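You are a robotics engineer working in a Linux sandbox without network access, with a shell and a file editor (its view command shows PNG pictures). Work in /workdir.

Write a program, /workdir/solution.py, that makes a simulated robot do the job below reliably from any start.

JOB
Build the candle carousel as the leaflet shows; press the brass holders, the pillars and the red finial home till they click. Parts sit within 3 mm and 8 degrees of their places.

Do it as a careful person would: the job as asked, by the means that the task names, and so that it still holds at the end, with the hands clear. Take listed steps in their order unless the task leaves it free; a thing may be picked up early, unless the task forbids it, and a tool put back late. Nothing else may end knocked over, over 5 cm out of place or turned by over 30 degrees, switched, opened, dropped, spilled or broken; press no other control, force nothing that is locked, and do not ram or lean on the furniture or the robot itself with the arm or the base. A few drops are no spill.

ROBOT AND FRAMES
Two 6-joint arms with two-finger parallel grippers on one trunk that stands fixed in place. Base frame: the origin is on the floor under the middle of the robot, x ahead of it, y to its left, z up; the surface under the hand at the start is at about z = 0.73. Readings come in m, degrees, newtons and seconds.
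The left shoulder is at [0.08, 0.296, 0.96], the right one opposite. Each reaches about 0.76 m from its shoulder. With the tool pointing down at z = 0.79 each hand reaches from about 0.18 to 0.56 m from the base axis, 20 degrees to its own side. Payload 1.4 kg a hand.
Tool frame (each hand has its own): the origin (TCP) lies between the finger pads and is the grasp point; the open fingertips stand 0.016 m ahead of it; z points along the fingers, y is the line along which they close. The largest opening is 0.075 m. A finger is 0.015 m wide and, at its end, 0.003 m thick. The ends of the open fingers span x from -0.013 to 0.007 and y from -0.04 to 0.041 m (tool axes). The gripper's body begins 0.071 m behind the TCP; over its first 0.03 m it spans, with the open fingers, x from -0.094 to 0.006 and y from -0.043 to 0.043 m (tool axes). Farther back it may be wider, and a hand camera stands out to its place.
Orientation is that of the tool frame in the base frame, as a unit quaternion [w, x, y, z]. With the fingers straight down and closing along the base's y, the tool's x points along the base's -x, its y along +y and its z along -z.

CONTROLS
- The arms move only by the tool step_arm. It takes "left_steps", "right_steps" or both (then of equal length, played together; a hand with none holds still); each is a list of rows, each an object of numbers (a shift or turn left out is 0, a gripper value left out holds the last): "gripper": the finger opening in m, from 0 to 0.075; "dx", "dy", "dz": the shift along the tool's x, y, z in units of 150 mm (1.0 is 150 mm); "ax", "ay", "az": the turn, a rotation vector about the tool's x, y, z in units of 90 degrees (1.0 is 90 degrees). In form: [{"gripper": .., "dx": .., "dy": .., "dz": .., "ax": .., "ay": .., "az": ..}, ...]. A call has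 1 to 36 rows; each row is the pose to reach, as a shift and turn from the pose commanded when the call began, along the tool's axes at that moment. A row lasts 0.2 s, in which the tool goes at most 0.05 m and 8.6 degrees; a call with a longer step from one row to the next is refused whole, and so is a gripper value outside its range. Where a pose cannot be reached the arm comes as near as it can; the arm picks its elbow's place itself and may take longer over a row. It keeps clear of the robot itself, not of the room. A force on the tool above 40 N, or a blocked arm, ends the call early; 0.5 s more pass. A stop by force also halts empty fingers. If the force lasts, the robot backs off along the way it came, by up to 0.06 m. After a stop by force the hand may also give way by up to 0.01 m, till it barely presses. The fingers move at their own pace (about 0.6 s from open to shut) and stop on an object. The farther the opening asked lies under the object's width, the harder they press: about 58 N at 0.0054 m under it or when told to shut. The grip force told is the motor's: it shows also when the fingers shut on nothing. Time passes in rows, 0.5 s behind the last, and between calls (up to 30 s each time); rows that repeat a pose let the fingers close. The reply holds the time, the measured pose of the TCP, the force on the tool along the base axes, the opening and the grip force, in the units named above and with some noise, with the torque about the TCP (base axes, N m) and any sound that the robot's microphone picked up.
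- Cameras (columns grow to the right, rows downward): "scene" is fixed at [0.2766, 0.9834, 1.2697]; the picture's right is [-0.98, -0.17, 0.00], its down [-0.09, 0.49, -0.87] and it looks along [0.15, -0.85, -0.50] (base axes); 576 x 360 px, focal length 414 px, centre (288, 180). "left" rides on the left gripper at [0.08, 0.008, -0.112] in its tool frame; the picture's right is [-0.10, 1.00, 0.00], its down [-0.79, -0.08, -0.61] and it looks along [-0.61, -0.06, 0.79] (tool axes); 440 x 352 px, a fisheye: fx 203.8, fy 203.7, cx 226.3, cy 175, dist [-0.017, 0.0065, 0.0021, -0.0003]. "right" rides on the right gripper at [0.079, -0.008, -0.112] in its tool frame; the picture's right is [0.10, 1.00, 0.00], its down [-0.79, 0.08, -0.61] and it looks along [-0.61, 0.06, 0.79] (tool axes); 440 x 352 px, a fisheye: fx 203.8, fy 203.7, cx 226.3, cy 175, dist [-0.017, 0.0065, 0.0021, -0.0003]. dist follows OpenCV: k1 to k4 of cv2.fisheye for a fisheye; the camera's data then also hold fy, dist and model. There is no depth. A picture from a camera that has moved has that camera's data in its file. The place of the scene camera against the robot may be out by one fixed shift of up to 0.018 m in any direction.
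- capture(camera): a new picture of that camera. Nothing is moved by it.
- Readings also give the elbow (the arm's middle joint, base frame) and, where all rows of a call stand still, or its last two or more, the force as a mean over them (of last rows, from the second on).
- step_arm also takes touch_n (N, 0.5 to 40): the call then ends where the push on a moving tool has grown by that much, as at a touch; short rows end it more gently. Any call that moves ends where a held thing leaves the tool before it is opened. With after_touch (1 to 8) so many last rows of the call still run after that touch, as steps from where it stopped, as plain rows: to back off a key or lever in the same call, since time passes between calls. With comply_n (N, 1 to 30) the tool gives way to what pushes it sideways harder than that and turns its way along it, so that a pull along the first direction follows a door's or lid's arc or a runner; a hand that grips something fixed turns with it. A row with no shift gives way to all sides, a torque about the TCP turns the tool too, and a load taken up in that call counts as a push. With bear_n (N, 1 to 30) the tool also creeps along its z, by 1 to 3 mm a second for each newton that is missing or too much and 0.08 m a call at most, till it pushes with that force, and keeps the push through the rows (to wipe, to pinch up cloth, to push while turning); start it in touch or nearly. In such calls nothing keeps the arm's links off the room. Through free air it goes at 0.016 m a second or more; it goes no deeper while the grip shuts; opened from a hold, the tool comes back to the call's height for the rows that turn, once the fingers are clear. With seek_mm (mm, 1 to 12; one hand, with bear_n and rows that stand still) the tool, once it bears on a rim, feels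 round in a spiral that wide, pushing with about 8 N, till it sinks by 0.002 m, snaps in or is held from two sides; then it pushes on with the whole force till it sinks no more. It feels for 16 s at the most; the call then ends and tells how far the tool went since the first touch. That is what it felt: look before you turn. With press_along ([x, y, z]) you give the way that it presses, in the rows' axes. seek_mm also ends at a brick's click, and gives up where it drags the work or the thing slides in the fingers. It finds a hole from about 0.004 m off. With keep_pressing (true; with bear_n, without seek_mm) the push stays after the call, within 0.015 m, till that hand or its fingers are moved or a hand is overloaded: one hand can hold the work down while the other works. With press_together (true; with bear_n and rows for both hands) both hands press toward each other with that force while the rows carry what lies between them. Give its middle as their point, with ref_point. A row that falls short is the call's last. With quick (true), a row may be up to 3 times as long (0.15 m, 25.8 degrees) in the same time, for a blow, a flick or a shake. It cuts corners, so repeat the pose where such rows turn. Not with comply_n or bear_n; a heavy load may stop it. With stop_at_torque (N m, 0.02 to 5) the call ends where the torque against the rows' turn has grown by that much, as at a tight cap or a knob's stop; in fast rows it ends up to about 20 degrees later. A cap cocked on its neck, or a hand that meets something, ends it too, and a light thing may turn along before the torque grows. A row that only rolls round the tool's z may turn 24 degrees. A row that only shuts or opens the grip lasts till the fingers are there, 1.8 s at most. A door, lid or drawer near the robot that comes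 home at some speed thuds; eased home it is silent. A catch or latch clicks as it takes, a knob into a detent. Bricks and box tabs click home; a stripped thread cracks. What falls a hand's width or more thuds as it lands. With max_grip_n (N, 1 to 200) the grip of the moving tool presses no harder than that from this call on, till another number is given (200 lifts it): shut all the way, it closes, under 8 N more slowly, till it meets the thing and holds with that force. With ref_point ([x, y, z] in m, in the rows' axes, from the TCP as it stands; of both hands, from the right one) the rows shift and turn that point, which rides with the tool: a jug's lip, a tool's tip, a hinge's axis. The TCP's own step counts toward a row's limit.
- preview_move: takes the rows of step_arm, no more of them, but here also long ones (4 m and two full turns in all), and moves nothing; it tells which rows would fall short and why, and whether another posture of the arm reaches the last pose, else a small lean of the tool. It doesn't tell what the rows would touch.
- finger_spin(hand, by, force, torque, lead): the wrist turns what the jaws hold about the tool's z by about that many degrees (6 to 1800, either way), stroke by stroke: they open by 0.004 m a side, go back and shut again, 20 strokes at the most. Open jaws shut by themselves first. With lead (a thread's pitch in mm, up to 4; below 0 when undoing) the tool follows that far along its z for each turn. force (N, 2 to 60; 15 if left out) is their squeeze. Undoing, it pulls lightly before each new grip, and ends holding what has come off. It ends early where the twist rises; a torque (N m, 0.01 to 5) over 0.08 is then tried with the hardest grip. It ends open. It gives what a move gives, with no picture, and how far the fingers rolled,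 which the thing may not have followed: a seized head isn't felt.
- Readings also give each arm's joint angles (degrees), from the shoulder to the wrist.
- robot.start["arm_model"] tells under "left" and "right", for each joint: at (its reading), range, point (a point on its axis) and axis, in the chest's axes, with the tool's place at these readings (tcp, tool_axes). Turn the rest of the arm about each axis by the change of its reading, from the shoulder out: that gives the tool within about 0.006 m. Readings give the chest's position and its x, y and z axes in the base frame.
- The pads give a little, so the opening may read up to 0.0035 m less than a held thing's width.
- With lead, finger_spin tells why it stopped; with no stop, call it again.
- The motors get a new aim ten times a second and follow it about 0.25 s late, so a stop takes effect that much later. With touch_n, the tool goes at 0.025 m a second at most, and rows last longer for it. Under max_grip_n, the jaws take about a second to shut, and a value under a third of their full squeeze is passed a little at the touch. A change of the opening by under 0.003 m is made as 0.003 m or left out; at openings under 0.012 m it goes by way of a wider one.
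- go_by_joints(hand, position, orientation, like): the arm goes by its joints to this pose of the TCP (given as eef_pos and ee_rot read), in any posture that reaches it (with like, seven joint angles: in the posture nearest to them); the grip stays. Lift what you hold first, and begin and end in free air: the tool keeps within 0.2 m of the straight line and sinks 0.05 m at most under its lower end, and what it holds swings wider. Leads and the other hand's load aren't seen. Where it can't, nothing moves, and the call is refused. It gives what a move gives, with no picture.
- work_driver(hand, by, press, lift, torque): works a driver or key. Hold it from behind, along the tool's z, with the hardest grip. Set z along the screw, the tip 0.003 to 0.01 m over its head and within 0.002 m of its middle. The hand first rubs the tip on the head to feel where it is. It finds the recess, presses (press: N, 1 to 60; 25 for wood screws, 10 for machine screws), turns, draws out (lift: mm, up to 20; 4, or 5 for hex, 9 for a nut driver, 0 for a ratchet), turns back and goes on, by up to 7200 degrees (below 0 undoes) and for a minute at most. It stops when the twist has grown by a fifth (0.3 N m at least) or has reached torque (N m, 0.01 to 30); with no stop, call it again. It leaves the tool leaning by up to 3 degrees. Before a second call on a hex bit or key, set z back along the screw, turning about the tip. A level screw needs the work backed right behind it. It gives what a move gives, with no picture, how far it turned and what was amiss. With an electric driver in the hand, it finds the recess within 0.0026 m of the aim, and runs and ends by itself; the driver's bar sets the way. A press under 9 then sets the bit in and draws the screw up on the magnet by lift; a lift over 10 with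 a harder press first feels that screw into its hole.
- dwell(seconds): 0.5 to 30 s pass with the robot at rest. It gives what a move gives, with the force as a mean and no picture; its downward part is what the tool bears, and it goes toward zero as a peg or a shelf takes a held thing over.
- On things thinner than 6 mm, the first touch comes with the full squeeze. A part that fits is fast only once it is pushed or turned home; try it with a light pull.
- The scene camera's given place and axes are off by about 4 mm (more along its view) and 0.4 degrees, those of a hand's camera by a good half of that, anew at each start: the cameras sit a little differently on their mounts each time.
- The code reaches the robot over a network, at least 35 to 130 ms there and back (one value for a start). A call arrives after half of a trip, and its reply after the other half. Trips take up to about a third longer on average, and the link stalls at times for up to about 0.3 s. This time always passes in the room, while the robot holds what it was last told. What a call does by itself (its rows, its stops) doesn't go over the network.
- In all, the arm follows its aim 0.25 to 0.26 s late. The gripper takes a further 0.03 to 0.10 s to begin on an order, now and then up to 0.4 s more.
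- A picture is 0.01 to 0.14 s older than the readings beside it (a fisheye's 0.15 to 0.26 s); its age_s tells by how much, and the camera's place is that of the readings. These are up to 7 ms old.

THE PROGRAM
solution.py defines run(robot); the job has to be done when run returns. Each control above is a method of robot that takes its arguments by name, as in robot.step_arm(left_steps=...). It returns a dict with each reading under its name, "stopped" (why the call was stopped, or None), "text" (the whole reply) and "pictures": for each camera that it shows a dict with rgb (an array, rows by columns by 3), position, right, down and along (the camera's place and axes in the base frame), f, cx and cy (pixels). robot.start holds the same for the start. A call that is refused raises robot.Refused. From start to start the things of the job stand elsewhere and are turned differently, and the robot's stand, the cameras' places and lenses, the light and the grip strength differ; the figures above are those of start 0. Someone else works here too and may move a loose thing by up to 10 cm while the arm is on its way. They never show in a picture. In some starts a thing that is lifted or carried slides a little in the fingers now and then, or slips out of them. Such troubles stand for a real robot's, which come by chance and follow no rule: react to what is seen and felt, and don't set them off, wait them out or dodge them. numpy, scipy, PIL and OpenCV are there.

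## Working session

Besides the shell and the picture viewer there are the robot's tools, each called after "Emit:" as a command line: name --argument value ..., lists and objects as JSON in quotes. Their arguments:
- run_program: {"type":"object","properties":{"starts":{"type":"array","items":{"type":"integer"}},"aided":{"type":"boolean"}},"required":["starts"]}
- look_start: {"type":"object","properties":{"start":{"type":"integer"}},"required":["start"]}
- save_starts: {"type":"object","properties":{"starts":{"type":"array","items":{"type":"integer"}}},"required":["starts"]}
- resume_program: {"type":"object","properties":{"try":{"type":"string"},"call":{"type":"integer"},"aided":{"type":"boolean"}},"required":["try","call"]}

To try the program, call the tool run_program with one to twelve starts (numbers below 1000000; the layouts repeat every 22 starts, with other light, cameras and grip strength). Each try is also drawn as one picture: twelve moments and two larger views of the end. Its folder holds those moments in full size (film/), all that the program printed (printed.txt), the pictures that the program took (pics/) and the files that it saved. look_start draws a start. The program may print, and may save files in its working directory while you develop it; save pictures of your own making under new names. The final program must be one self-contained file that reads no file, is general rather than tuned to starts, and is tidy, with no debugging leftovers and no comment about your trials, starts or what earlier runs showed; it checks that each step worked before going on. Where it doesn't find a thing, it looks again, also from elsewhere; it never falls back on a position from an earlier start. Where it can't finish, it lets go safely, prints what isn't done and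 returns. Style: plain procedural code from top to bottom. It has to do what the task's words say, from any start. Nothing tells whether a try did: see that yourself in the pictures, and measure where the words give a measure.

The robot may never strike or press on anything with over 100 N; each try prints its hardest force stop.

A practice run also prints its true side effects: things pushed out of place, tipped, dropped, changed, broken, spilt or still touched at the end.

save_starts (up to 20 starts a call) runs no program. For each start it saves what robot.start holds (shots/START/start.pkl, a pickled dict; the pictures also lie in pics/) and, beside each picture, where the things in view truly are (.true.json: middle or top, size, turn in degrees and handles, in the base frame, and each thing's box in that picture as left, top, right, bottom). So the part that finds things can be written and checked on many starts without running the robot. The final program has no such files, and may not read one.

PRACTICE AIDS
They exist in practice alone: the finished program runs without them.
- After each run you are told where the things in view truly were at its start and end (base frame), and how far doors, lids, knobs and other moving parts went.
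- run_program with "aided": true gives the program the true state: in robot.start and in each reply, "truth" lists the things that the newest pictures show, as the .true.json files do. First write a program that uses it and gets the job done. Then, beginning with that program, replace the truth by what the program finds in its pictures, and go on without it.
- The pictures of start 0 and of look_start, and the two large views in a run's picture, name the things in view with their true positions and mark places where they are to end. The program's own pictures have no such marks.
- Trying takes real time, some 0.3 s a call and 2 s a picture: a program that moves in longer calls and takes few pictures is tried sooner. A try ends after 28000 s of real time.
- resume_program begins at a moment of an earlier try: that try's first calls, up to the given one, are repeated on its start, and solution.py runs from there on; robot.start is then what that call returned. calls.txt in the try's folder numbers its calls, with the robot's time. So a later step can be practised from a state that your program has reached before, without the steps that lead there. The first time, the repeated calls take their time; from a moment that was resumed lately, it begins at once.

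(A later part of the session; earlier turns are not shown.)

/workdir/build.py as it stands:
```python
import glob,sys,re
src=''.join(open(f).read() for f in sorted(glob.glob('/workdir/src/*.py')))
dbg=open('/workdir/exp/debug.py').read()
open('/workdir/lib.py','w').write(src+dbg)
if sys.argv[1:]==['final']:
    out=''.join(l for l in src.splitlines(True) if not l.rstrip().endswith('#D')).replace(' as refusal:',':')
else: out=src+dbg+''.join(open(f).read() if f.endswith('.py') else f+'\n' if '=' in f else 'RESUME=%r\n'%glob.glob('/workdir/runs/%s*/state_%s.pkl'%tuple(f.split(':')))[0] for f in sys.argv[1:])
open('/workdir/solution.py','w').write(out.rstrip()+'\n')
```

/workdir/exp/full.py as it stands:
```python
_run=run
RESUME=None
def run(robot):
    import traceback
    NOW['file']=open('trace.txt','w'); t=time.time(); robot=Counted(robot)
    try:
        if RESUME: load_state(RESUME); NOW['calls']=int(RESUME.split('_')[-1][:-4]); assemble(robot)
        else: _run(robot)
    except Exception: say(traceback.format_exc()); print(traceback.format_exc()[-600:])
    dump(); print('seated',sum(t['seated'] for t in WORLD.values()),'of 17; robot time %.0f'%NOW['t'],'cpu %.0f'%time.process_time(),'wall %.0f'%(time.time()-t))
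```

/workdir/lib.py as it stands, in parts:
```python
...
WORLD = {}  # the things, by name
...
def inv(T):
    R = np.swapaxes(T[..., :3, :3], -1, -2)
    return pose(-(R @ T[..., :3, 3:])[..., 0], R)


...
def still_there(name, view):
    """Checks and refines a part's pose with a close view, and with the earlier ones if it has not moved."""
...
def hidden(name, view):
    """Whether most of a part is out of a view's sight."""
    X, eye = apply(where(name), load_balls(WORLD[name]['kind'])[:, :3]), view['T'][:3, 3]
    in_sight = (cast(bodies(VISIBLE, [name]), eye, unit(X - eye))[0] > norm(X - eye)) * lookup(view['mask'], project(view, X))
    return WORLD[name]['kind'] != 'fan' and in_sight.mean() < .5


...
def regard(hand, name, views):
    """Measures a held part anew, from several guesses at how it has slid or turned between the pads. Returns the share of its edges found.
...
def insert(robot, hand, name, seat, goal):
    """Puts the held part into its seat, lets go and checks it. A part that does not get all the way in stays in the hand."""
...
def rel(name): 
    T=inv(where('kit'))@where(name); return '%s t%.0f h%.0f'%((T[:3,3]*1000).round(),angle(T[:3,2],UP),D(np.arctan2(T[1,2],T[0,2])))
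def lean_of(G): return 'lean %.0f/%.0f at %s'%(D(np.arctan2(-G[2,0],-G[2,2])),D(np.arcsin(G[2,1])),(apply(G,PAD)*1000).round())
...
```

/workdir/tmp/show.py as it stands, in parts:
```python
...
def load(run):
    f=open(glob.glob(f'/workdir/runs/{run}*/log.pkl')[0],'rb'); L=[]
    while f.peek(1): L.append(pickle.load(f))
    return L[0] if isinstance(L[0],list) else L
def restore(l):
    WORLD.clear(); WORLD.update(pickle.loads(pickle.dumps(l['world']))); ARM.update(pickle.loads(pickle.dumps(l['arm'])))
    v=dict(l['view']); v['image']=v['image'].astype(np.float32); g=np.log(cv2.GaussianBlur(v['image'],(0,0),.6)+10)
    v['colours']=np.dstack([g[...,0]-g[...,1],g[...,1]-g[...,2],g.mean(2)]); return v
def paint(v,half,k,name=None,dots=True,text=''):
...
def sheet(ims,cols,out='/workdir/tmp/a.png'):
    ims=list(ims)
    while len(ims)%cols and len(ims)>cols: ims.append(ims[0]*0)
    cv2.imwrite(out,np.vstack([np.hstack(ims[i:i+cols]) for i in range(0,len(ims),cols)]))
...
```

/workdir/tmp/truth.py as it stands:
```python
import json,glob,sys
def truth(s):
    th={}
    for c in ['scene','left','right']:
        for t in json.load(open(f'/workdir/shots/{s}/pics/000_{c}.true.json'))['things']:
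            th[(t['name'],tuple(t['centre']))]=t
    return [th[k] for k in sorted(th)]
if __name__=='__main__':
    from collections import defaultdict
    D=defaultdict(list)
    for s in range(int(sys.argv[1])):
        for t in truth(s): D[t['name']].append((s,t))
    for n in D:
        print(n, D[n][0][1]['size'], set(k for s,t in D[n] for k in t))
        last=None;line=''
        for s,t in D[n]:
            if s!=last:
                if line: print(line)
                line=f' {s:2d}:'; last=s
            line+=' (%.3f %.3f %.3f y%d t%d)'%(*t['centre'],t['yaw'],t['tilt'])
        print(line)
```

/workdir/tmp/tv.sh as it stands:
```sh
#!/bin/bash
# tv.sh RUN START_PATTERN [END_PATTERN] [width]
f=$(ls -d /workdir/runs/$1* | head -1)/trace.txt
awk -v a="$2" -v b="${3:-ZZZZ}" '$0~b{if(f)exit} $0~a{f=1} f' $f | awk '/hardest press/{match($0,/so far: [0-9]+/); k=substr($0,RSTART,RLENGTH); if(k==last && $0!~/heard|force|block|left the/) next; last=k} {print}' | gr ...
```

```bash
cd /workdir && grep -v "look .* fit\|audit" tmp/sim/sim_start3/trace.txt | awk '/CANDLE/{f=1} f' | tr -s ' ' | cut -c1-150 | head -120
```

```text
 828/127 CANDLE candle 1 [61. 61. 24.] cost 1.9
 828/127 plan candle 1 [-145. -230. 0.] t0 h0 cost 1.9 left lean 56/0 at [ 0. -0. 48.]
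 839/128 examine candle 1 1 lead 1.23 t0:0.87+0.72
 844/129 at candle 1 share 0.90 cover 0.52 [-0.1 0. 0.1 -0. -0.1 -0. ] miss [-0.95 2.84 -0.78]
 850/130 examine candle 1 1 lead 1.13 t1:0.91+0.44 t0:0.88+0.43 t2:0.87+0.44 t1:0.54+0.29
 850/130 held candle 1 opening 13.0 share 0.88 moved [-0.4 -0.3 0.8 0.1 -1.1 -0.2] lean 55/-1 at [-1. 0. 49.]
 850/130 carry candle 1 cost 2.0 to seat
 850/130 SIM dropped candle 1 [ 52. -150. 7.] t90 h67
 856/130 !! left the held thing left the tool ['the held thing left the tool'] F [0 0 0]
 857/130 put away candle 1 False
 857/130 LOST candle 1 [ 68. -80. 330.] t28 h-168
 863/132 examine candle 1 2 lead 0.07 t90:0.88+0.88 t90:0.83+0.83
 863/132 CANDLE candle 2 [61. 61. 24.] cost 1.9
 863/132 plan candle 2 [-145. -290. 0.] t0 h0 cost 1.9 left lean 56/0 at [-0. 0. 48.]
 869/133 examine candle 2 1 lead 1.08 t0:0.84+0.48
 874/134 at candle 2 share 0.87 cover 0.29 [-0.1 0.1 0.1 -0.1 -0. 0. ] miss [-0.5 3.46 -1.24]
 880/135 examine candle 2 1 lead 1.14 t0:0.94+0.42 t1:0.91+0.42 t1:0.91+0.42 t4:0.91+0.40
 880/135 held candle 2 opening 13.0 share 0.91 moved [-0. -0.1 0.1 0. -0.2 -0. ] lean 56/-1 at [-1. 0. 49.]
 880/135 carry candle 2 cost 2.0 to seat
 896/137 measure 0.87 off [ 0.5 -0.4 39.9] tilt [ 0.1 -0.3] F [0 0 0] TT 
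 898/139 measure 0.87 off [-0.1 0.1 22.1] tilt [ 0.1 -0.2] F [0 0 0] TT 
 901/139 aimed [-0.5 0.1] from 6.5
 906/139 pushed 4 N reads [-0.1 0.1 0. ] F [0 0 0]
 907/141 measure 0.79 off [ 0.1 -0. -0.1] tilt [-0.5 -0.2] F [0 0 0] TT 
 911/143 SEATED? candle 2 click False share 0.86 off [ 0.2 -0. -0.3] tilt [-0. 0.1]
 911/143 CANDLE candle 0 [ 61. -61. 24.] cost 3.6
 911/143 plan candle 0 [-145. -170. 0.] t0 h0 cost 3.6 right lean 63/0 at [-3. 0. 49.]
 925/144 examine candle 0 1 lead 1.03 t0:0.85+0.37
 929/145 at candle 0 share 0.88 cover 0.18 [-0.1 0. -0. -0. -0.1 -0. ] miss [-0.8 -1.84 -0.42]
 938/146 examine candle 0 1 lead 0.98 t2:0.90+0.16 t4:0.87+0.16 t1:0.86+0.16 t2:0.52+-0.00
 938/146 held candle 0 opening 13.0 share 0.87 moved [-1.5 -2. 2.8 0.4 -1.8 0.2] lean 61/1 at [-4. 2. 49.]
 938/146 carry candle 0 cost 4.4 to seat
 954/148 measure 0.92 off [ 0.2 -0.1 39.8] tilt [0.6 1.9] F [0 0 0] TT 
 958/150 measure 0.92 off [ 1.7 -3.6 22.1] tilt [0. 0.] F [0 0 0] TT 
 960/150 aimed [-0.2 0. ] from 5.0
 965/150 pushed 4 N reads [-0.2 0.3 0. ] F [0 0 0]
 966/152 measure 0.90 off [0. 0.1 0. ] tilt [ 0.2 -0.8] F [0 0 0] TT 
 972/154 SEATED? candle 0 click False share 0.91 off [-0.1 -0. -0.2] tilt [-0. 0.]
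 972/154 CANDLE candle 3 [-61. 61. 24.] cost 1.2
 972/154 plan candle 3 [-145. -350. 0.] t0 h0 cost 1.2 left lean 49/0 at [-0. 0. 48.]
 986/155 examine candle 3 1 lead 1.27 t0:0.90+0.75
 992/156 at candle 3 share 0.92 cover 0.44 [-0.1 0. 0. -0.1 0.1 -0. ] miss [-0.26 0.02 -1.93]
 998/157 examine candle 3 1 lead 1.14 t1:0.92+0.44 t1:0.87+0.43 t2:0.87+0.42 t2:0.59+0.32
 998/157 held candle 3 opening 13.0 share 0.91 moved [-0.5 1.7 0.8 0.1 -0.6 0.1] lean 49/-0 at [-0. -2. 48.]
 998/157 carry candle 3 cost 1.3 to seat
1014/159 measure 0.92 off [-0.1 2.7 39.5] tilt [ 0.4 -0.5] F [0 0 0] TT 
1017/161 measure 0.88 off [-0.7 -2.8 22. ] tilt [-0. 0.2] F [0 0 0] TT 
1020/161 aimed [-0.4 0.1] from 5.9
1025/161 pushed 4 N reads [ 0. 0.3 -0. ] F [0 0 0]
1026/163 measure 0.88 off [-0.1 0.2 -0.1] tilt [-0.5 -1.3] F [0 0 0] TT 
1030/165 SEATED? candle 3 click False share 0.89 off [-0.2 -0.2 0. ] tilt [-0.1 0. ]
1030/165 CANDLE candle 1 [-61. -61. 24.] cost inf
1030/165 no plan candle 1 [ 52. -150. 7.] t90 h64
1050/166 examine candle 1 3 lead 0.09 t90:0.92+0.97 t90:0.92+0.97 t90:0.85+0.94 t90:0.85+0.93
1050/166 CANDLE candle 1 [-61. -61. 24.] cost inf
1050/166 no plan candle 1 [ 52. -150. 7.] t90 h66
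1059/167 examine candle 1 4 lead 0.08 t90:0.93+0.96 t90:0.93+0.96 t89:0.86+0.93 t90:0.85+0.93
1059/167 CANDLE candle 1 [-61. -61. 24.] cost inf
1059/167 no plan candle 1 [ 52. -150. 7.] t90 h66
1067/168 examine candle 1 4 lead 0.04 t90:0.93+0.96 t90:0.93+0.96 t90:0.89+0.94 t90:0.90+0.93
1067/168 CANDLE candle 1 [-61. -61. 24.] cost inf
1067/168 no plan candle 1 [ 51. -150. 7.] t90 h66
1074/169 examine candle 1 4 lead 0.02 t90:0.93+0.95 t90:0.93+0.95 t89:0.92+0.93 t90:0.91+0.94
1074/169 CANDLE candle 1 [-61. -61. 24.] cost inf
1074/169 no plan candle 1 [ 52. -150. 7.] t90 h66
1081/170 examine candle 1 4 lead 0.03 t90:0.93+0.96 t90:0.93+0.95 t90:0.91+0.94 t90:0.91+0.94
1081/170 CANDLE candle 1 [-61. -61. 24.] cost inf
1081/170 no plan candle 1 [ 52. -150. 7.] t90 h66
1088/171 examine candle 1 4 lead 0.03 t90:0.93+1.00 t90:0.90+0.99 t95:0.82+0.82 t90:0.58+0.63
1088/171 CANDLE candle 1 [-61. -61. 24.] cost inf
1088/171 no plan candle 1 [ 52. -150. 7.] t90 h66
1096/172 examine candle 1 4 lead 0.04 t90:0.93+0.95 t90:0.93+0.95 t90:0.90+0.92 t90:0.89+0.93
1096/172 CANDLE candle 1 [-61. -61. 24.] cost inf
1096/172 no plan candle 1 [ 51. -150. 7.] t90 h66
1104/173 examine candle 1 4 lead 0.04 t90:0.93+0.95 t90:0.93+0.94 t89:0.90+0.93 t90:0.90+0.93
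1104/173 CANDLE candle 1 [-61. -61. 24.] cost inf
1104/173 no plan candle 1 [ 51. -150. 7.] t90 h66
1111/174 examine candle 1 4 lead 0.03 t90:0.92+0.92 t90:0.92+0.91 t90:0.90+0.89 t90:0.90+0.89
1111/174 CANDLE candle 1 [-61. -61. 24.] cost inf
1111/174 no plan candle 1 [ 51. -150. 7.] t90 h66
1117/175 examine candle 1 4 lead 0.04 t90:0.92+0.93 t90:0.92+0.92 t90:0.90+0.91 t90:0.89+0.91
1117/175 CANDLE candle 1 [-61. -61. 24.] cost inf
1117/175 no plan candle 1 [ 52. -150. 7.] t90 h66
1124/176 examine candle 1 4 lead 0.04 t90:0.93+0.92 t90:0.93+0.92 t90:0.90+0.90 t90:0.90+0.90
1124/176 CANDLE candle 1 [-61. -61. 24.] cost inf
1124/176 no plan candle 1 [ 52. -150. 7.] t90 h67
1131/177 examine candle 1 4 lead 0.03 t90:0.92+0.91 t90:0.91+0.88 t91:0.90+0.89 t90:0.75+0.76
1131/177 CANDLE candle 1 [-61. -61. 24.] cost inf
1131/177 no plan candle 1 [ 52. -150. 7.] t90 h67
1137/178 examine candle 1 4 lead 0.02 t90:0.93+0.93 t90:0.93+0.92 t90:0.92+0.90 t89:0.90+0.91
1137/178 CANDLE candle 1 [-61. -61. 24.] cost inf
1137/178 no plan candle 1 [ 52. -150. 7.] t90 h67
1146/179 examine candle 1 4 lead 0.02 t90:0.93+0.93 t90:0.93+0.93 t90:0.92+0.91 t90:0.92+0.91
1146/179 CANDLE candle 1 [-61. -61. 24.] cost inf
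1146/179 no plan candle 1 [ 52. -150. 7.] t90 h67
1155/180 examine candle 1 4 lead 0.02 t90:0.93+0.93 t90:0.93+0.93 t90:0.92+0.91 t89:0.92+0.91
1155/180 CANDLE candle 1 [-61. -61. 24.] cost inf
1155/180 no plan candle 1 [ 52. -150. 7.] t90 h66
1163/181 examine candle 1 4 lead 0.05 t90:0.93+0.92 t90:0.93+0.92 t90:0.89+0.90 t90:0.89+0.91
1163/181 CANDLE candle 1 [-61. -61. 24.] cost inf
1163/181 no plan candle 1 [ 52. -150. 7.] t90 h66
1170/182 examine candle 1 4 lead 0.04 t90:0.93+0.92 t90:0.93+0.91 t90:0.90+0.90 t90:0.90+0.90
1170/182 CANDLE candle 1 [-61. -61. 24.] cost inf
1170/182 no plan candle 1 [ 52. -150. 7.] t90 h66
1177/183 examine candle 1 4 lead 0.07 t90:0.93+0.92 t90:0.93+0.92 t90:0.87+0.89 t90:0.85+0.89
1177/183 CANDLE candle 1 [-61. -61. 24.] cost inf
1177/183 no plan candle 1 [ 52. -150. 7.] t90 h66
1182/184 examine candle 1 4 lead 0.06 t90:0.93+0.91 t91:0.93+0.91 t90:0.88+0.89 t90:0.86+0.88
1182/184 CANDLE candle 1 [-61. -61. 24.] cost inf
1182/184 no plan candle 1 [ 52. -150. 7.] t90 h66
1191/185 examine candle 1 4 lead 0.06 t91:0.92+0.91 t91:0.92+0.91 t89:0.87+0.88 t90:0.83+0.88
1191/185 CANDLE candle 1 [-61. -61. 24.] cost inf
1191/185 no plan candle 1 [ 52. -150. 7.] t91 h66
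1200/186 examine candle 1 4 lead 0.03 t90:0.93+0.94 t90:0.93+0.94 t89:0.93+0.92 t90:0.90+0.92
1200/186 CANDLE candle 1 [-61. -61. 24.] cost inf
1200/186 no plan candle 1 [ 52. -150. 7.] t90 h66
1211/187 examine candle 1 4 lead 0.01 t90:0.92+0.92 t90:0.92+0.91 t94:0.87+0.85 t89:0.75+0.80
1211/187 CANDLE candle 1 [-61. -61. 24.] cost inf
1211/187 no plan candle 1 [ 52. -150. 7.] t90 h66
1222/188 examine candle 1 4 lead 0.02 t90:0.93+0.91 t90:0.92+0.91 t90:0.92+0.89 t89:0.91+0.88
```

```bash
cd /workdir && cat tmp/show.py | cut -c1-200 | head -40; grep -n "LOST turntable" -B8 runs/032_start121/trace.txt | tr -s ' ' | cut -c1-170 | head -30; grep -n "/15[3-8] " runs/032_start114/trace.txt | tr -s ' ' | cut -c1-170 | head -30
```

```text
"""show.py run out half zoom idx[:name] ...   crops of logged views with the model's edges; half=0 -> whole picture"""
import sys,pickle,glob; sys.path.insert(0,'/workdir')
from lib import *
def load(run):
    f=open(glob.glob(f'/workdir/runs/{run}*/log.pkl')[0],'rb'); L=[]
    while f.peek(1): L.append(pickle.load(f))
    return L[0] if isinstance(L[0],list) else L
def restore(l):
    WORLD.clear(); WORLD.update(pickle.loads(pickle.dumps(l['world']))); ARM.update(pickle.loads(pickle.dumps(l['arm'])))
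    v=dict(l['view']); v['image']=v['image'].astype(np.float32); g=np.log(cv2.GaussianBlur(v['image'],(0,0),.6)+10)
    v['colours']=np.dstack([g[...,0]-g[...,1],g[...,1]-g[...,2],g.mean(2)]); return v
def paint(v,half,k,name=None,dots=True,text=''):
    im=cv2.resize(v['image'].astype(np.uint8)[...,::-1],None,fx=k,fy=k,interpolation=cv2.INTER_CUBIC)
    if dots:
        scene=bodies(VISIBLE); e=edges(v,scene,[i for i,b in enumerate(scene) if b['role']!='backdrop'],2)
        for p in project(v,e['X']): cv2.circle(im,tuple(np.round((p+.5)*k-.5).astype(int)),int(k>3),(255,255,0),-1)
    if half:
        if isinstance(name,str) and name not in WORLD: name=None
        u=project(v,apply(where(name),SHAPES[WORLD[name]['kind']][0]['middle'])) if isinstance(name,str) else project(v,np.array(name)) if name is not None else np.array([226,150])
        im=cv2.getRectSubPix(im,(int(2*half*k),)*2,tuple((u+.5)*k))
    else: im=im[:int(235*k)]
    im=im[::-1,::-1].copy(); cv2.putText(im,text,(3,12),0,.45,(0,255,255),1); return im
def sheet(ims,cols,out='/workdir/tmp/a.png'):
    ims=list(ims)
    while len(ims)%cols and len(ims)>cols: ims.append(ims[0]*0)
    cv2.imwrite(out,np.vstack([np.hstack(ims[i:i+cols]) for i in range(0,len(ims),cols)]))
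if __name__=='__main__':
    L=load(sys.argv[1])
    if len(sys.argv)==2: print([(i,l['tag']) for i,l in enumerate(L)]); sys.exit()
    cols,half,k=int(sys.argv[2]),float(sys.argv[3]),float(sys.argv[4]); ims=[]
    for a in sys.argv[5:]:
        i,_,name=a.partition(':'); dots=not i.endswith('n'); i=int(i.rstrip('n')); v=restore(L[i])
        ims.append(paint(v,half,k,name.replace('_',' ') or None,dots,f"{i} {L[i]['tag']}"))
    sheet(ims,cols)
160- 665/96 !! left None ['heard: snap'] F [-2.5 -0.1 14.9]
161- 665/96 pushed 9 N reads [-1.3 1.2 -0.4] F [-2. -0. 15.]
162- 671/98 look right fit 0.67 innov [ 0.2 0.3 0.6 -0.1 -0. -0.1] base [-1.3 -0.6 0. ]
163- 671/98 SEATED? pillar 1 click True share 0.82 off [1. 0.6 0.5] tilt [0.3 0.3]
164- 671/98 == call 376 turntable
165- 671/98 TURNTABLE turntable [0 0 6] cost 1.6
166- 671/98 plan turntable [ 85. -409. -12.] t0 h75 cost 1.6 right lean 49/0 at [ -0. 0. 100.]
167- 683/99 examine turntable 1 lead 0.04 t98:0.18+0.18 t41:0.15+0.17 t106:0.12+0.22 t42:0.12+0.21
168: 683/99 LOST turntable [ 85. -409. -12.] t0 h75
--
180- 740/104 carry turntable cost 2.2 to seat
181- 744/104 !! right stopped in row 13 (right hand): the force on the tool passed its limit at 51 N (the readings are from after the stop); the commanded pose is now the
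182- 746/104 carry turntable cost 2.2 to seat
183- 749/104 !! right stopped in row 10 (right hand): the force on the tool passed its limit at 46 N (the readings are from after the stop); the commanded pose is now the
184- 751/104 carry turntable cost 2.2 to seat
185- 754/104 !! right stopped in row 12 (right hand): the force on the tool passed its limit at 46 N (the readings are from after the stop); the commanded pose is now the
186- 756/104 put away turntable True
187- 760/104 !! right stopped in row 14 (right hand): the held thing left the tool; the commanded pose is now the measured one ['stopped in row 14 (right hand): the held 
188: 764/104 LOST turntable [ 29. -325. 69.] t22 h2
--
203- 815/109 no way for right [0.4 0.2 0.9] leeway 30 gaps [-18.25 11.28]
204- 815/109 carry turntable cost 1.5 to seat
205- 828/109 !! right stopped in row 17 (right hand): the force on the tool passed its limit at 44 N (the readings are from after the stop); the commanded pose is now the
206- 830/109 carry turntable cost 1.5 to seat
207- 833/109 !! right stopped in row 11 (right hand): the force on the tool passed its limit at 47 N (the readings are from after the stop); the commanded pose is now the
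208- 835/109 put away turntable True
209- 838/109 !! right stopped in row 8 (right hand): the force on the tool passed its limit at 54 N (the readings are from after the stop); the commanded pose is now the 
210- 843/109 !! right stopped in row 11 (right hand): the force on the tool passed its limit at 42 N (the readings are from after the stop); the commanded pose is now the
211: 844/109 LOST turntable [ 25. -406. -13.] t22 h-25
212- 849/110 look right fit 0.32 innov [-2.6 1.5 -0. 0.2 0.4 0.9] base [ 0. -0. -0.]
274:1174/153 at fir 0 share 0.72 cover 0.63 [ 0.1 0.1 -0.3 0.2 0.4 0.3] miss [-0.17 -1.29 -2.5 ]
275:1182/154 examine fir 0 1 lead 0.95 t98:0.69+0.51 t97:0.59+0.52 t100:0.61+0.49 t94:0.55+0.51
276:1182/154 held fir 0 opening 24.2 share 0.62 moved [-1.1 -0.5 0.7 0.3 -2.3 -0.3] lean 61/1 at [-4. -0. 24.]
277:1182/154 carry fir 0 cost 2.3 to seat
278:1204/156 examine fir 0 2 lead 0.25 t2:0.31+-0.13 t2:0.29+-0.14 t2:0.27+-0.13 t1:0.28+-0.15
279:1204/156 examine fir 0 2 lead 0.01 t90:0.28+-0.02 t62:0.26+-0.01 t3:0.32+-0.14 t85:0.21+-0.01
280:1204/156 measure 0.28 off [-6. -4.8 34.7] tilt [-0.7 1.1] F [-0. -0. 1.] TT [ 1.2 -0.8] 
281:1213/158 examine fir 0 2 lead 0.21 t2:0.37+-0.33 t2:0.34+-0.31 t2:0.31+-0.32 t3:0.23+-0.32
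282:1213/158 examine fir 0 2 lead 0.05 t100:0.30+-0.15 t2:0.37+-0.40 t9:0.34+-0.42 t102:0.23+-0.21
283:1213/158 measure 0.29 off [ 23.4 -12.7 44.5] tilt [-49.3 27.8] F [0. 0. 1.] TT [ 1.2 -1. ] 
284:1213/158 out of reach [ -39. 116. 70. -178. -17. 66.] lean 162/-1 at [ 4. 4. 27.]
285:1225/158 carry fir 0 cost inf to seat
286:1225/158 put away fir 0 True
```

```bash
cd /workdir && cat > tmp/rp1.py <<'E'
import sys; sys.path.insert(0,'/workdir/tmp')
from show import *
import lib
L=load('032_start121')
for rep in range(3):
    v=restore(L[98]); WORLD['turntable']['views']=[]
    print('turntable', rel('turntable'), still_there('turntable',v), hidden('turntable',v), rel('turntable'))
v=restore(L[98]); sheet([paint(v,0,2)],1)
L=load('032_start114')
for rep in range(3):
    va=restore(L[156]); vb=restore(L[157]); 
    # state before the false turn: take the grip of the earlier measure
    w=L[155]['world']['fir 0']; WORLD['fir 0']['T']=w['T'].copy(); hand=WORLD['fir 0']['parent']
    print(lean_of(inv(WORLD['fir 0']['T'])), regard(hand,'fir 0',[va,vb]), lean_of(inv(WORLD['fir 0']['T'])))
E
python tmp/rp1.py 2>&1 | cut -c1-170
```

```text
   examine turntable 1 lead 0.55 t1:0.78+0.11 t98:0.18+0.21 t106:0.12+0.22 t41:0.15+0.17
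turntable [  85. -409.  -12.] t0 h75 True False [  84. -409.  -13.] t1 h42
   examine turntable 1 lead 0.52 t1:0.78+0.11 t98:0.22+0.19 t106:0.12+0.22 t41:0.15+0.17
turntable [  85. -409.  -12.] t0 h75 True False [  84. -409.  -13.] t1 h42
   examine turntable 1 lead 0.55 t1:0.78+0.11 t98:0.19+0.19 t106:0.12+0.22 t41:0.15+0.17
turntable [  85. -409.  -12.] t0 h75 True False [  84. -409.  -13.] t1 h42
   examine fir 0 2 lead 0.21 t2:0.37+-0.33 t2:0.33+-0.31 t2:0.30+-0.33 t2:0.24+-0.29
   examine fir 0 2 lead 0.03 t2:0.37+-0.39 t102:0.25+-0.20 t121:0.21+-0.16 t9:0.33+-0.41
lean 63/0 at [-2. -0. 25.] 0.3479336204082432 lean 63/0 at [-2.  0. 25.]
   examine fir 0 2 lead 0.21 t2:0.37+-0.33 t2:0.33+-0.31 t2:0.31+-0.33 t2:0.25+-0.28
   examine fir 0 2 lead 0.04 t100:0.29+-0.14 t2:0.37+-0.38 t85:0.26+-0.17 t102:0.25+-0.19
lean 63/0 at [-2. -0. 25.] 0.35261497664919433 lean 63/0 at [-2.  0. 25.]
   examine fir 0 2 lead 0.21 t2:0.37+-0.33 t2:0.33+-0.31 t2:0.32+-0.33 t5:0.27+-0.32
   examine fir 0 2 lead 0.02 t2:0.37+-0.39 t82:0.25+-0.19 t102:0.25+-0.20 t121:0.23+-0.15
lean 63/0 at [-2. -0. 25.] 0.3479336204082432 lean 63/0 at [-2.  0. 25.]
```

View /workdir/tmp/a.png

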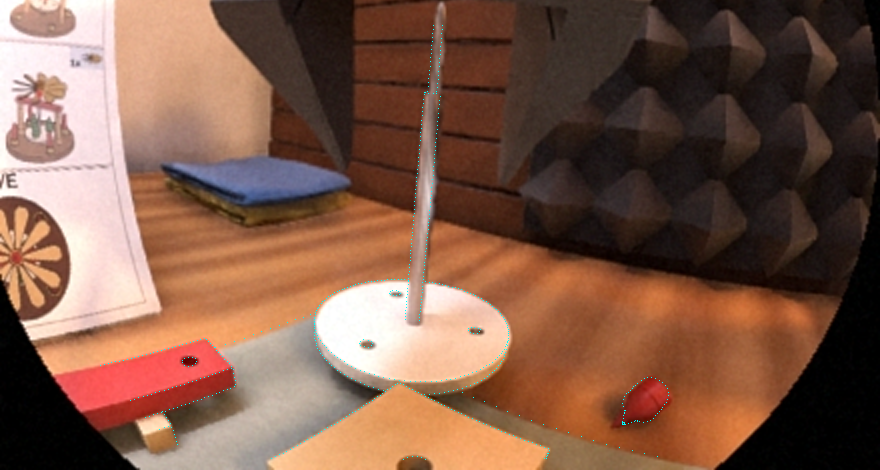

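```bash
cd /workdir && python tmp/truth.py 11 2>&1 | cut -c1-160 | head -24; ls runs/032_start121 | head -20; grep -n "turntable" runs/032_start121/trace.txt | head -12 | tr -s ' ' | cut -c1-170; ls runs | awk -F_start '{print $2%22, $0}' | awk '$1==11'
```

```text
brass candle holder [0.03, 0.029, 0.029] {'name', 'tilt', 'foot_top_z', 'size', 'box', 'centre', 'yaw'}
  0: (0.273 0.510 0.743 y-113 t42) (0.287 0.247 0.756 y-108 t0) (0.291 0.300 0.756 y52 t0)
  1: (0.346 0.265 0.756 y85 t0) (0.404 0.469 0.756 y50 t0) (0.471 0.357 0.756 y57 t0)
  2: (0.308 0.313 0.744 y-142 t105) (0.363 -0.005 0.756 y133 t0) (0.379 0.189 0.756 y78 t0)
  3: (0.392 0.264 0.756 y165 t0) (0.404 0.212 0.756 y123 t0) (0.481 0.549 0.744 y49 t105)
  4: (0.223 0.382 0.743 y-143 t42) (0.249 0.543 0.756 y130 t0) (0.340 0.606 0.744 y158 t107)
  5: (0.395 0.303 0.756 y2 t0) (0.406 0.231 0.756 y107 t0) (0.468 0.256 0.755 y72 t42)
  6: (0.294 0.172 0.756 y8 t0) (0.300 0.467 0.756 y-169 t0) (0.379 0.338 0.756 y-78 t0)
  7: (0.206 0.456 0.744 y-88 t106) (0.264 0.189 0.756 y77 t0) (0.328 0.325 0.756 y-146 t0)
  8: (0.411 0.404 0.755 y-1 t42) (0.520 0.233 0.756 y129 t0) (0.573 0.265 0.756 y-2 t0)
  9: (0.257 0.186 0.744 y75 t104) (0.289 0.357 0.756 y-29 t0) (0.371 0.511 0.756 y114 t0)
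 10: (0.339 0.102 0.756 y134 t0) (0.353 0.227 0.755 y110 t42) (0.426 0.346 0.755 y-86 t42)
carousel base [0.215, 0.215, 0.03] {'name', 'tilt', 'foot_top_z', 'size', 'box', 'centre', 'yaw'}
  0: (0.475 0.170 0.757 y-90 t0)
  1: (0.525 0.070 0.757 y-90 t0)
  2: (0.525 0.070 0.757 y-90 t0)
  3: (0.575 0.120 0.757 y-90 t0)
  4: (0.425 0.170 0.757 y-90 t0)
  5: (0.575 0.020 0.757 y-90 t0)
  6: (0.475 0.070 0.757 y-90 t0)
  7: (0.425 0.070 0.757 y-90 t0)
  8: (0.575 0.070 0.757 y-90 t0)
  9: (0.475 0.170 0.757 y-90 t0)
 10: (0.525 0.020 0.757 y-90 t0)
calls.txt
film
film.png
log.pkl
moves.pkl
pics
printed.txt
solution.py
state_109.pkl
state_152.pkl
state_238.pkl
state_292.pkl
state_30.pkl
state_334.pkl
state_376.pkl
state_390.pkl
state_431.pkl
state_472.pkl
state_484.pkl
state_521.pkl
5: 42/4 examine turntable 3 lead 0.33 t0:0.50+0.50 t24:0.29+0.45 t108:0.23+0.37 t43:0.20+0.40
164: 671/98 == call 376 turntable
165: 671/98 TURNTABLE turntable [0 0 6] cost 1.6
166: 671/98 plan turntable [ 85. -409. -12.] t0 h75 cost 1.6 right lean 49/0 at [ -0. 0. 100.]
167: 683/99 examine turntable 1 lead 0.04 t98:0.18+0.18 t41:0.15+0.17 t106:0.12+0.22 t42:0.12+0.21
168: 683/99 LOST turntable [ 85. -409. -12.] t0 h75
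170: 697/101 examine turntable 2 lead 0.38 t0:0.58+0.70 t114:0.31+0.47 t29:0.24+0.48 t28:0.22+0.48
171: 697/101 == call 390 turntable
172: 697/101 TURNTABLE turntable [0 0 6] cost 1.6
173: 697/101 plan turntable [ 79. -433. -34.] t0 h27 cost 1.6 right lean 49/-0 at [ 0. 0. 100.]
174: 710/102 examine turntable 3 lead 0.38 t0:0.48+0.49 t1:0.36+0.48 t22:0.25+0.33 t28:0.17+0.36
175: 723/103 at turntable share 0.44 cover 0.50 [ 0. -0.3 -0.7 0.3 -0.4 -0.1] miss [-0.08 0.85 -4.76]
11 020_start11
11 030_start77
11 032_start121
```

```bash
cd /workdir && python - <<'E'
import json,glob
for n in (11,33):
    for f in glob.glob(f'shots/{n}/pics/*.true.json'):
        for t in json.load(open(f)) if isinstance(json.load(open(f)),list) else json.load(open(f)).get('things',[]):
            if 'turntable' in t['name'] or 'base' in t['name']: print(n,f[-20:],{k:t[k] for k in t if k!='box'})
E
grep -n "turntable" runs/030_start77/trace.txt | head -8 | tr -s ' ' | cut -c1-170; python tmp/show.py 032_start121 2 0 1.3 98n 99 100 101 102 103
```

```text
11 /000_scene.true.json {'name': 'carousel base', 'centre': [0.425, 0.17, 0.757], 'size': [0.215, 0.215, 0.03], 'yaw': -90.0, 'tilt': 0, 'foot_top_z': [0.742, 0.772]}
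11 /000_scene.true.json {'name': 'white turntable', 'centre': [0.509, -0.238, 0.823], 'size': [0.096, 0.096, 0.186], 'yaw': 176.0, 'tilt': 0, 'foot_top_z': [0.73, 0.916]}
11 /000_right.true.json {'name': 'carousel base', 'centre': [0.425, 0.17, 0.757], 'size': [0.215, 0.215, 0.03], 'yaw': -90.0, 'tilt': 0, 'foot_top_z': [0.742, 0.772]}
11 /000_right.true.json {'name': 'white turntable', 'centre': [0.509, -0.238, 0.823], 'size': [0.096, 0.096, 0.186], 'yaw': 176.0, 'tilt': 0, 'foot_top_z': [0.73, 0.916]}
11 s/000_left.true.json {'name': 'carousel base', 'centre': [0.425, 0.17, 0.757], 'size': [0.215, 0.215, 0.03], 'yaw': -90.0, 'tilt': 0, 'foot_top_z': [0.742, 0.772]}
11 s/000_left.true.json {'name': 'white turntable', 'centre': [0.509, -0.238, 0.823], 'size': [0.096, 0.096, 0.186], 'yaw': 176.0, 'tilt': 0, 'foot_top_z': [0.73, 0.916]}
33 /000_scene.true.json {'name': 'carousel base', 'centre': [0.425, 0.17, 0.757], 'size': [0.215, 0.215, 0.03], 'yaw': -90.0, 'tilt': 0, 'foot_top_z': [0.742, 0.772]}
33 /000_scene.true.json {'name': 'white turntable', 'centre': [0.509, -0.238, 0.823], 'size': [0.096, 0.096, 0.186], 'yaw': 176.0, 'tilt': 0, 'foot_top_z': [0.73, 0.916]}
33 /000_right.true.json {'name': 'carousel base', 'centre': [0.425, 0.17, 0.757], 'size': [0.215, 0.215, 0.03], 'yaw': -90.0, 'tilt': 0, 'foot_top_z': [0.742, 0.772]}
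33 /000_right.true.json {'name': 'white turntable', 'centre': [0.509, -0.238, 0.823], 'size': [0.096, 0.096, 0.186], 'yaw': 176.0, 'tilt': 0, 'foot_top_z': [0.73, 0.916]}
33 s/000_left.true.json {'name': 'carousel base', 'centre': [0.425, 0.17, 0.757], 'size': [0.215, 0.215, 0.03], 'yaw': -90.0, 'tilt': 0, 'foot_top_z': [0.742, 0.772]}
33 s/000_left.true.json {'name': 'white turntable', 'centre': [0.509, -0.238, 0.823], 'size': [0.096, 0.096, 0.186], 'yaw': 176.0, 'tilt': 0, 'foot_top_z': [0.73, 0.916]}
6: 43/4 examine turntable 3 lead 0.32 t1:0.53+0.58 t23:0.31+0.52 t42:0.26+0.48 t106:0.21+0.48
163: 619/86 == call 340 turntable
164: 619/86 TURNTABLE turntable [0 0 6] cost 1.6
165: 619/86 plan turntable [ 86. -409. -13.] t1 h108 cost 1.6 right lean 49/0 at [ 0. 0. 100.]
166: 631/87 examine turntable 1 lead 0.18 t1:0.48+0.09 t40:0.33+0.03 t108:0.13+0.28 t106:0.12+0.23
167: 631/87 LOST turntable [ 86. -409. -13.] t1 h108
168: 642/89 examine turntable 2 lead 0.39 t0:0.66+0.81 t29:0.32+0.71 t118:0.30+0.69 t39:0.25+0.64
169: 642/89 == call 354 turntable
```

View /workdir/tmp/a.png

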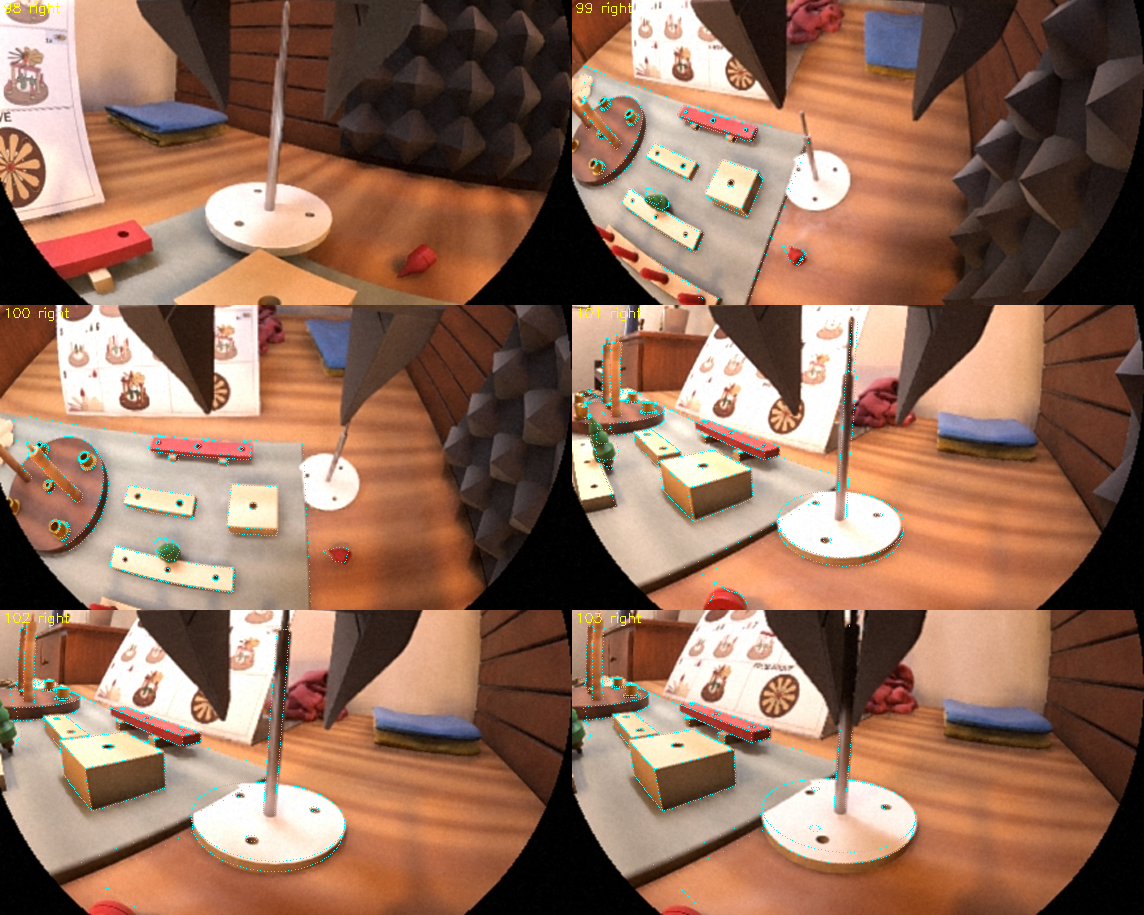

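```bash
cd /workdir && tmp/tv.sh 030_start77 "TURNTABLE" "FIR" 170 | head -30; cat tmp/st.py | head -20; python tmp/st.py 032_start121 680 700 | cut -c1-200 | head -30
```

```text
 619/86 TURNTABLE turntable [0 0 6] cost 1.6
 619/86 plan turntable [ 86. -409. -13.] t1 h108 cost 1.6 right lean 49/0 at [ 0. 0. 100.]
 631/87 examine turntable 1 lead 0.18 t1:0.48+0.09 t40:0.33+0.03 t108:0.13+0.28 t106:0.12+0.23
 631/87 LOST turntable [ 86. -409. -13.] t1 h108
 642/89 examine turntable 2 lead 0.39 t0:0.66+0.81 t29:0.32+0.71 t118:0.30+0.69 t39:0.25+0.64
 642/89 TURNTABLE turntable [0 0 6] cost 1.6
 642/89 plan turntable [ 84. -409. -12.] t0 h26 cost 1.6 right lean 49/0 at [ 0. 0. 100.]
 654/90 examine turntable 3 lead 0.43 t0:0.60+0.60 t0:0.60+0.60 t120:0.25+0.46 t19:0.24+0.47
 666/91 at turntable share 0.65 cover 0.53 [ 0.7 1.2 -1.1 0.4 -0.2 -0. ] miss [-0.56 0.13 -1.17]
 674/92 examine turntable 1 lead 0.87 t1:0.73+0.29 t1:0.70+0.29 t1:0.70+0.29 t1:0.70+0.29
 674/92 held turntable opening 7.0 share 0.70 moved [ 0. -0.7 0.3 0.3 -0.1 -0.4] lean 49/0 at [ 1. 0. 101.]
 674/92 carry turntable cost 1.7 to seat
 694/94 examine turntable 2 lead 0.87 t1:0.61+0.52 t1:0.58+0.52 t1:0.58+0.52 t1:0.58+0.52
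 694/94 measure 0.58 off [-3.4 -3.4 39.6] tilt [0.8 1.2] F [-2. -4. -2.] TT [0.8 1.2] 
 701/96 measure 0.59 off [-2.7 -4.7 25.6] tilt [0.4 1.2] F [ 2. 4. -1.] TT [0.4 1.2] 
 710/96 aimed [-1.3 -1.6] from 2.3
 716/96 pushed 4 N reads [-3. -1.7 5.8] F [1. 1. 1.]
 717/98 measure 0.68 off [-0.1 -0.4 7.7] tilt [0.1 0.4] F [-2. -3. -2.] TT [0.1 0.4] 
 722/98 pushed 3 N reads [-0.9 -1.4 -2.1] F [-1. -2. 5.]
 723/100 measure 0.70 off [-0.1 -0.6 -0. ] tilt [0.4 0.7] F [ 2. 2. -1.] TT [0.4 0.7] 
 730/102 SEATED? turntable click False share 0.66 off [-0. -1. -0.1] tilt [0.5 0.7]
 730/102 hole at 1
import sys,pickle,glob; sys.path.insert(0,'/workdir/tmp')
from show import *
np.set_printoptions(precision=3,suppress=True,linewidth=200)
run,t0,t1=sys.argv[1],float(sys.argv[2]),float(sys.argv[3])
for h in SIDE: ARM[h]=dict(error=np.zeros(20))
for m in pickle.load(open(glob.glob(f'/workdir/runs/{run}*/moves.pkl')[0],'rb')):
    if t0<=m['t']<=t1: print('%.0f'%m['t'],m['hand'],m['tags'],np.degrees(m['q1']).round(),forward(m['hand'],m['q1'])[:3,3])
683 right ['drive', 'go', 'approach', 'take'] [25. 38. 87. 49. 48. 79.] [ 0.489 -0.206  0.857]
693 right ['drive', 'go', 'look_down', 'survey'] [ -2.  33.  61.  80.  -2. -10.] [ 0.455 -0.317  0.983]
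697 right ['drive', 'go', 'look_down', 'survey'] [17. 27. 69. 76.  4. 21.] [ 0.425 -0.183  0.983]
```

```bash
cd /workdir && python build.py exp/full.py && rm -rf tmp/src_033 && cp -r src tmp/src_033 && df -h /workdir | tail -n 1
```

```text
/dev/vda        252G   24G   59G  29% /
```

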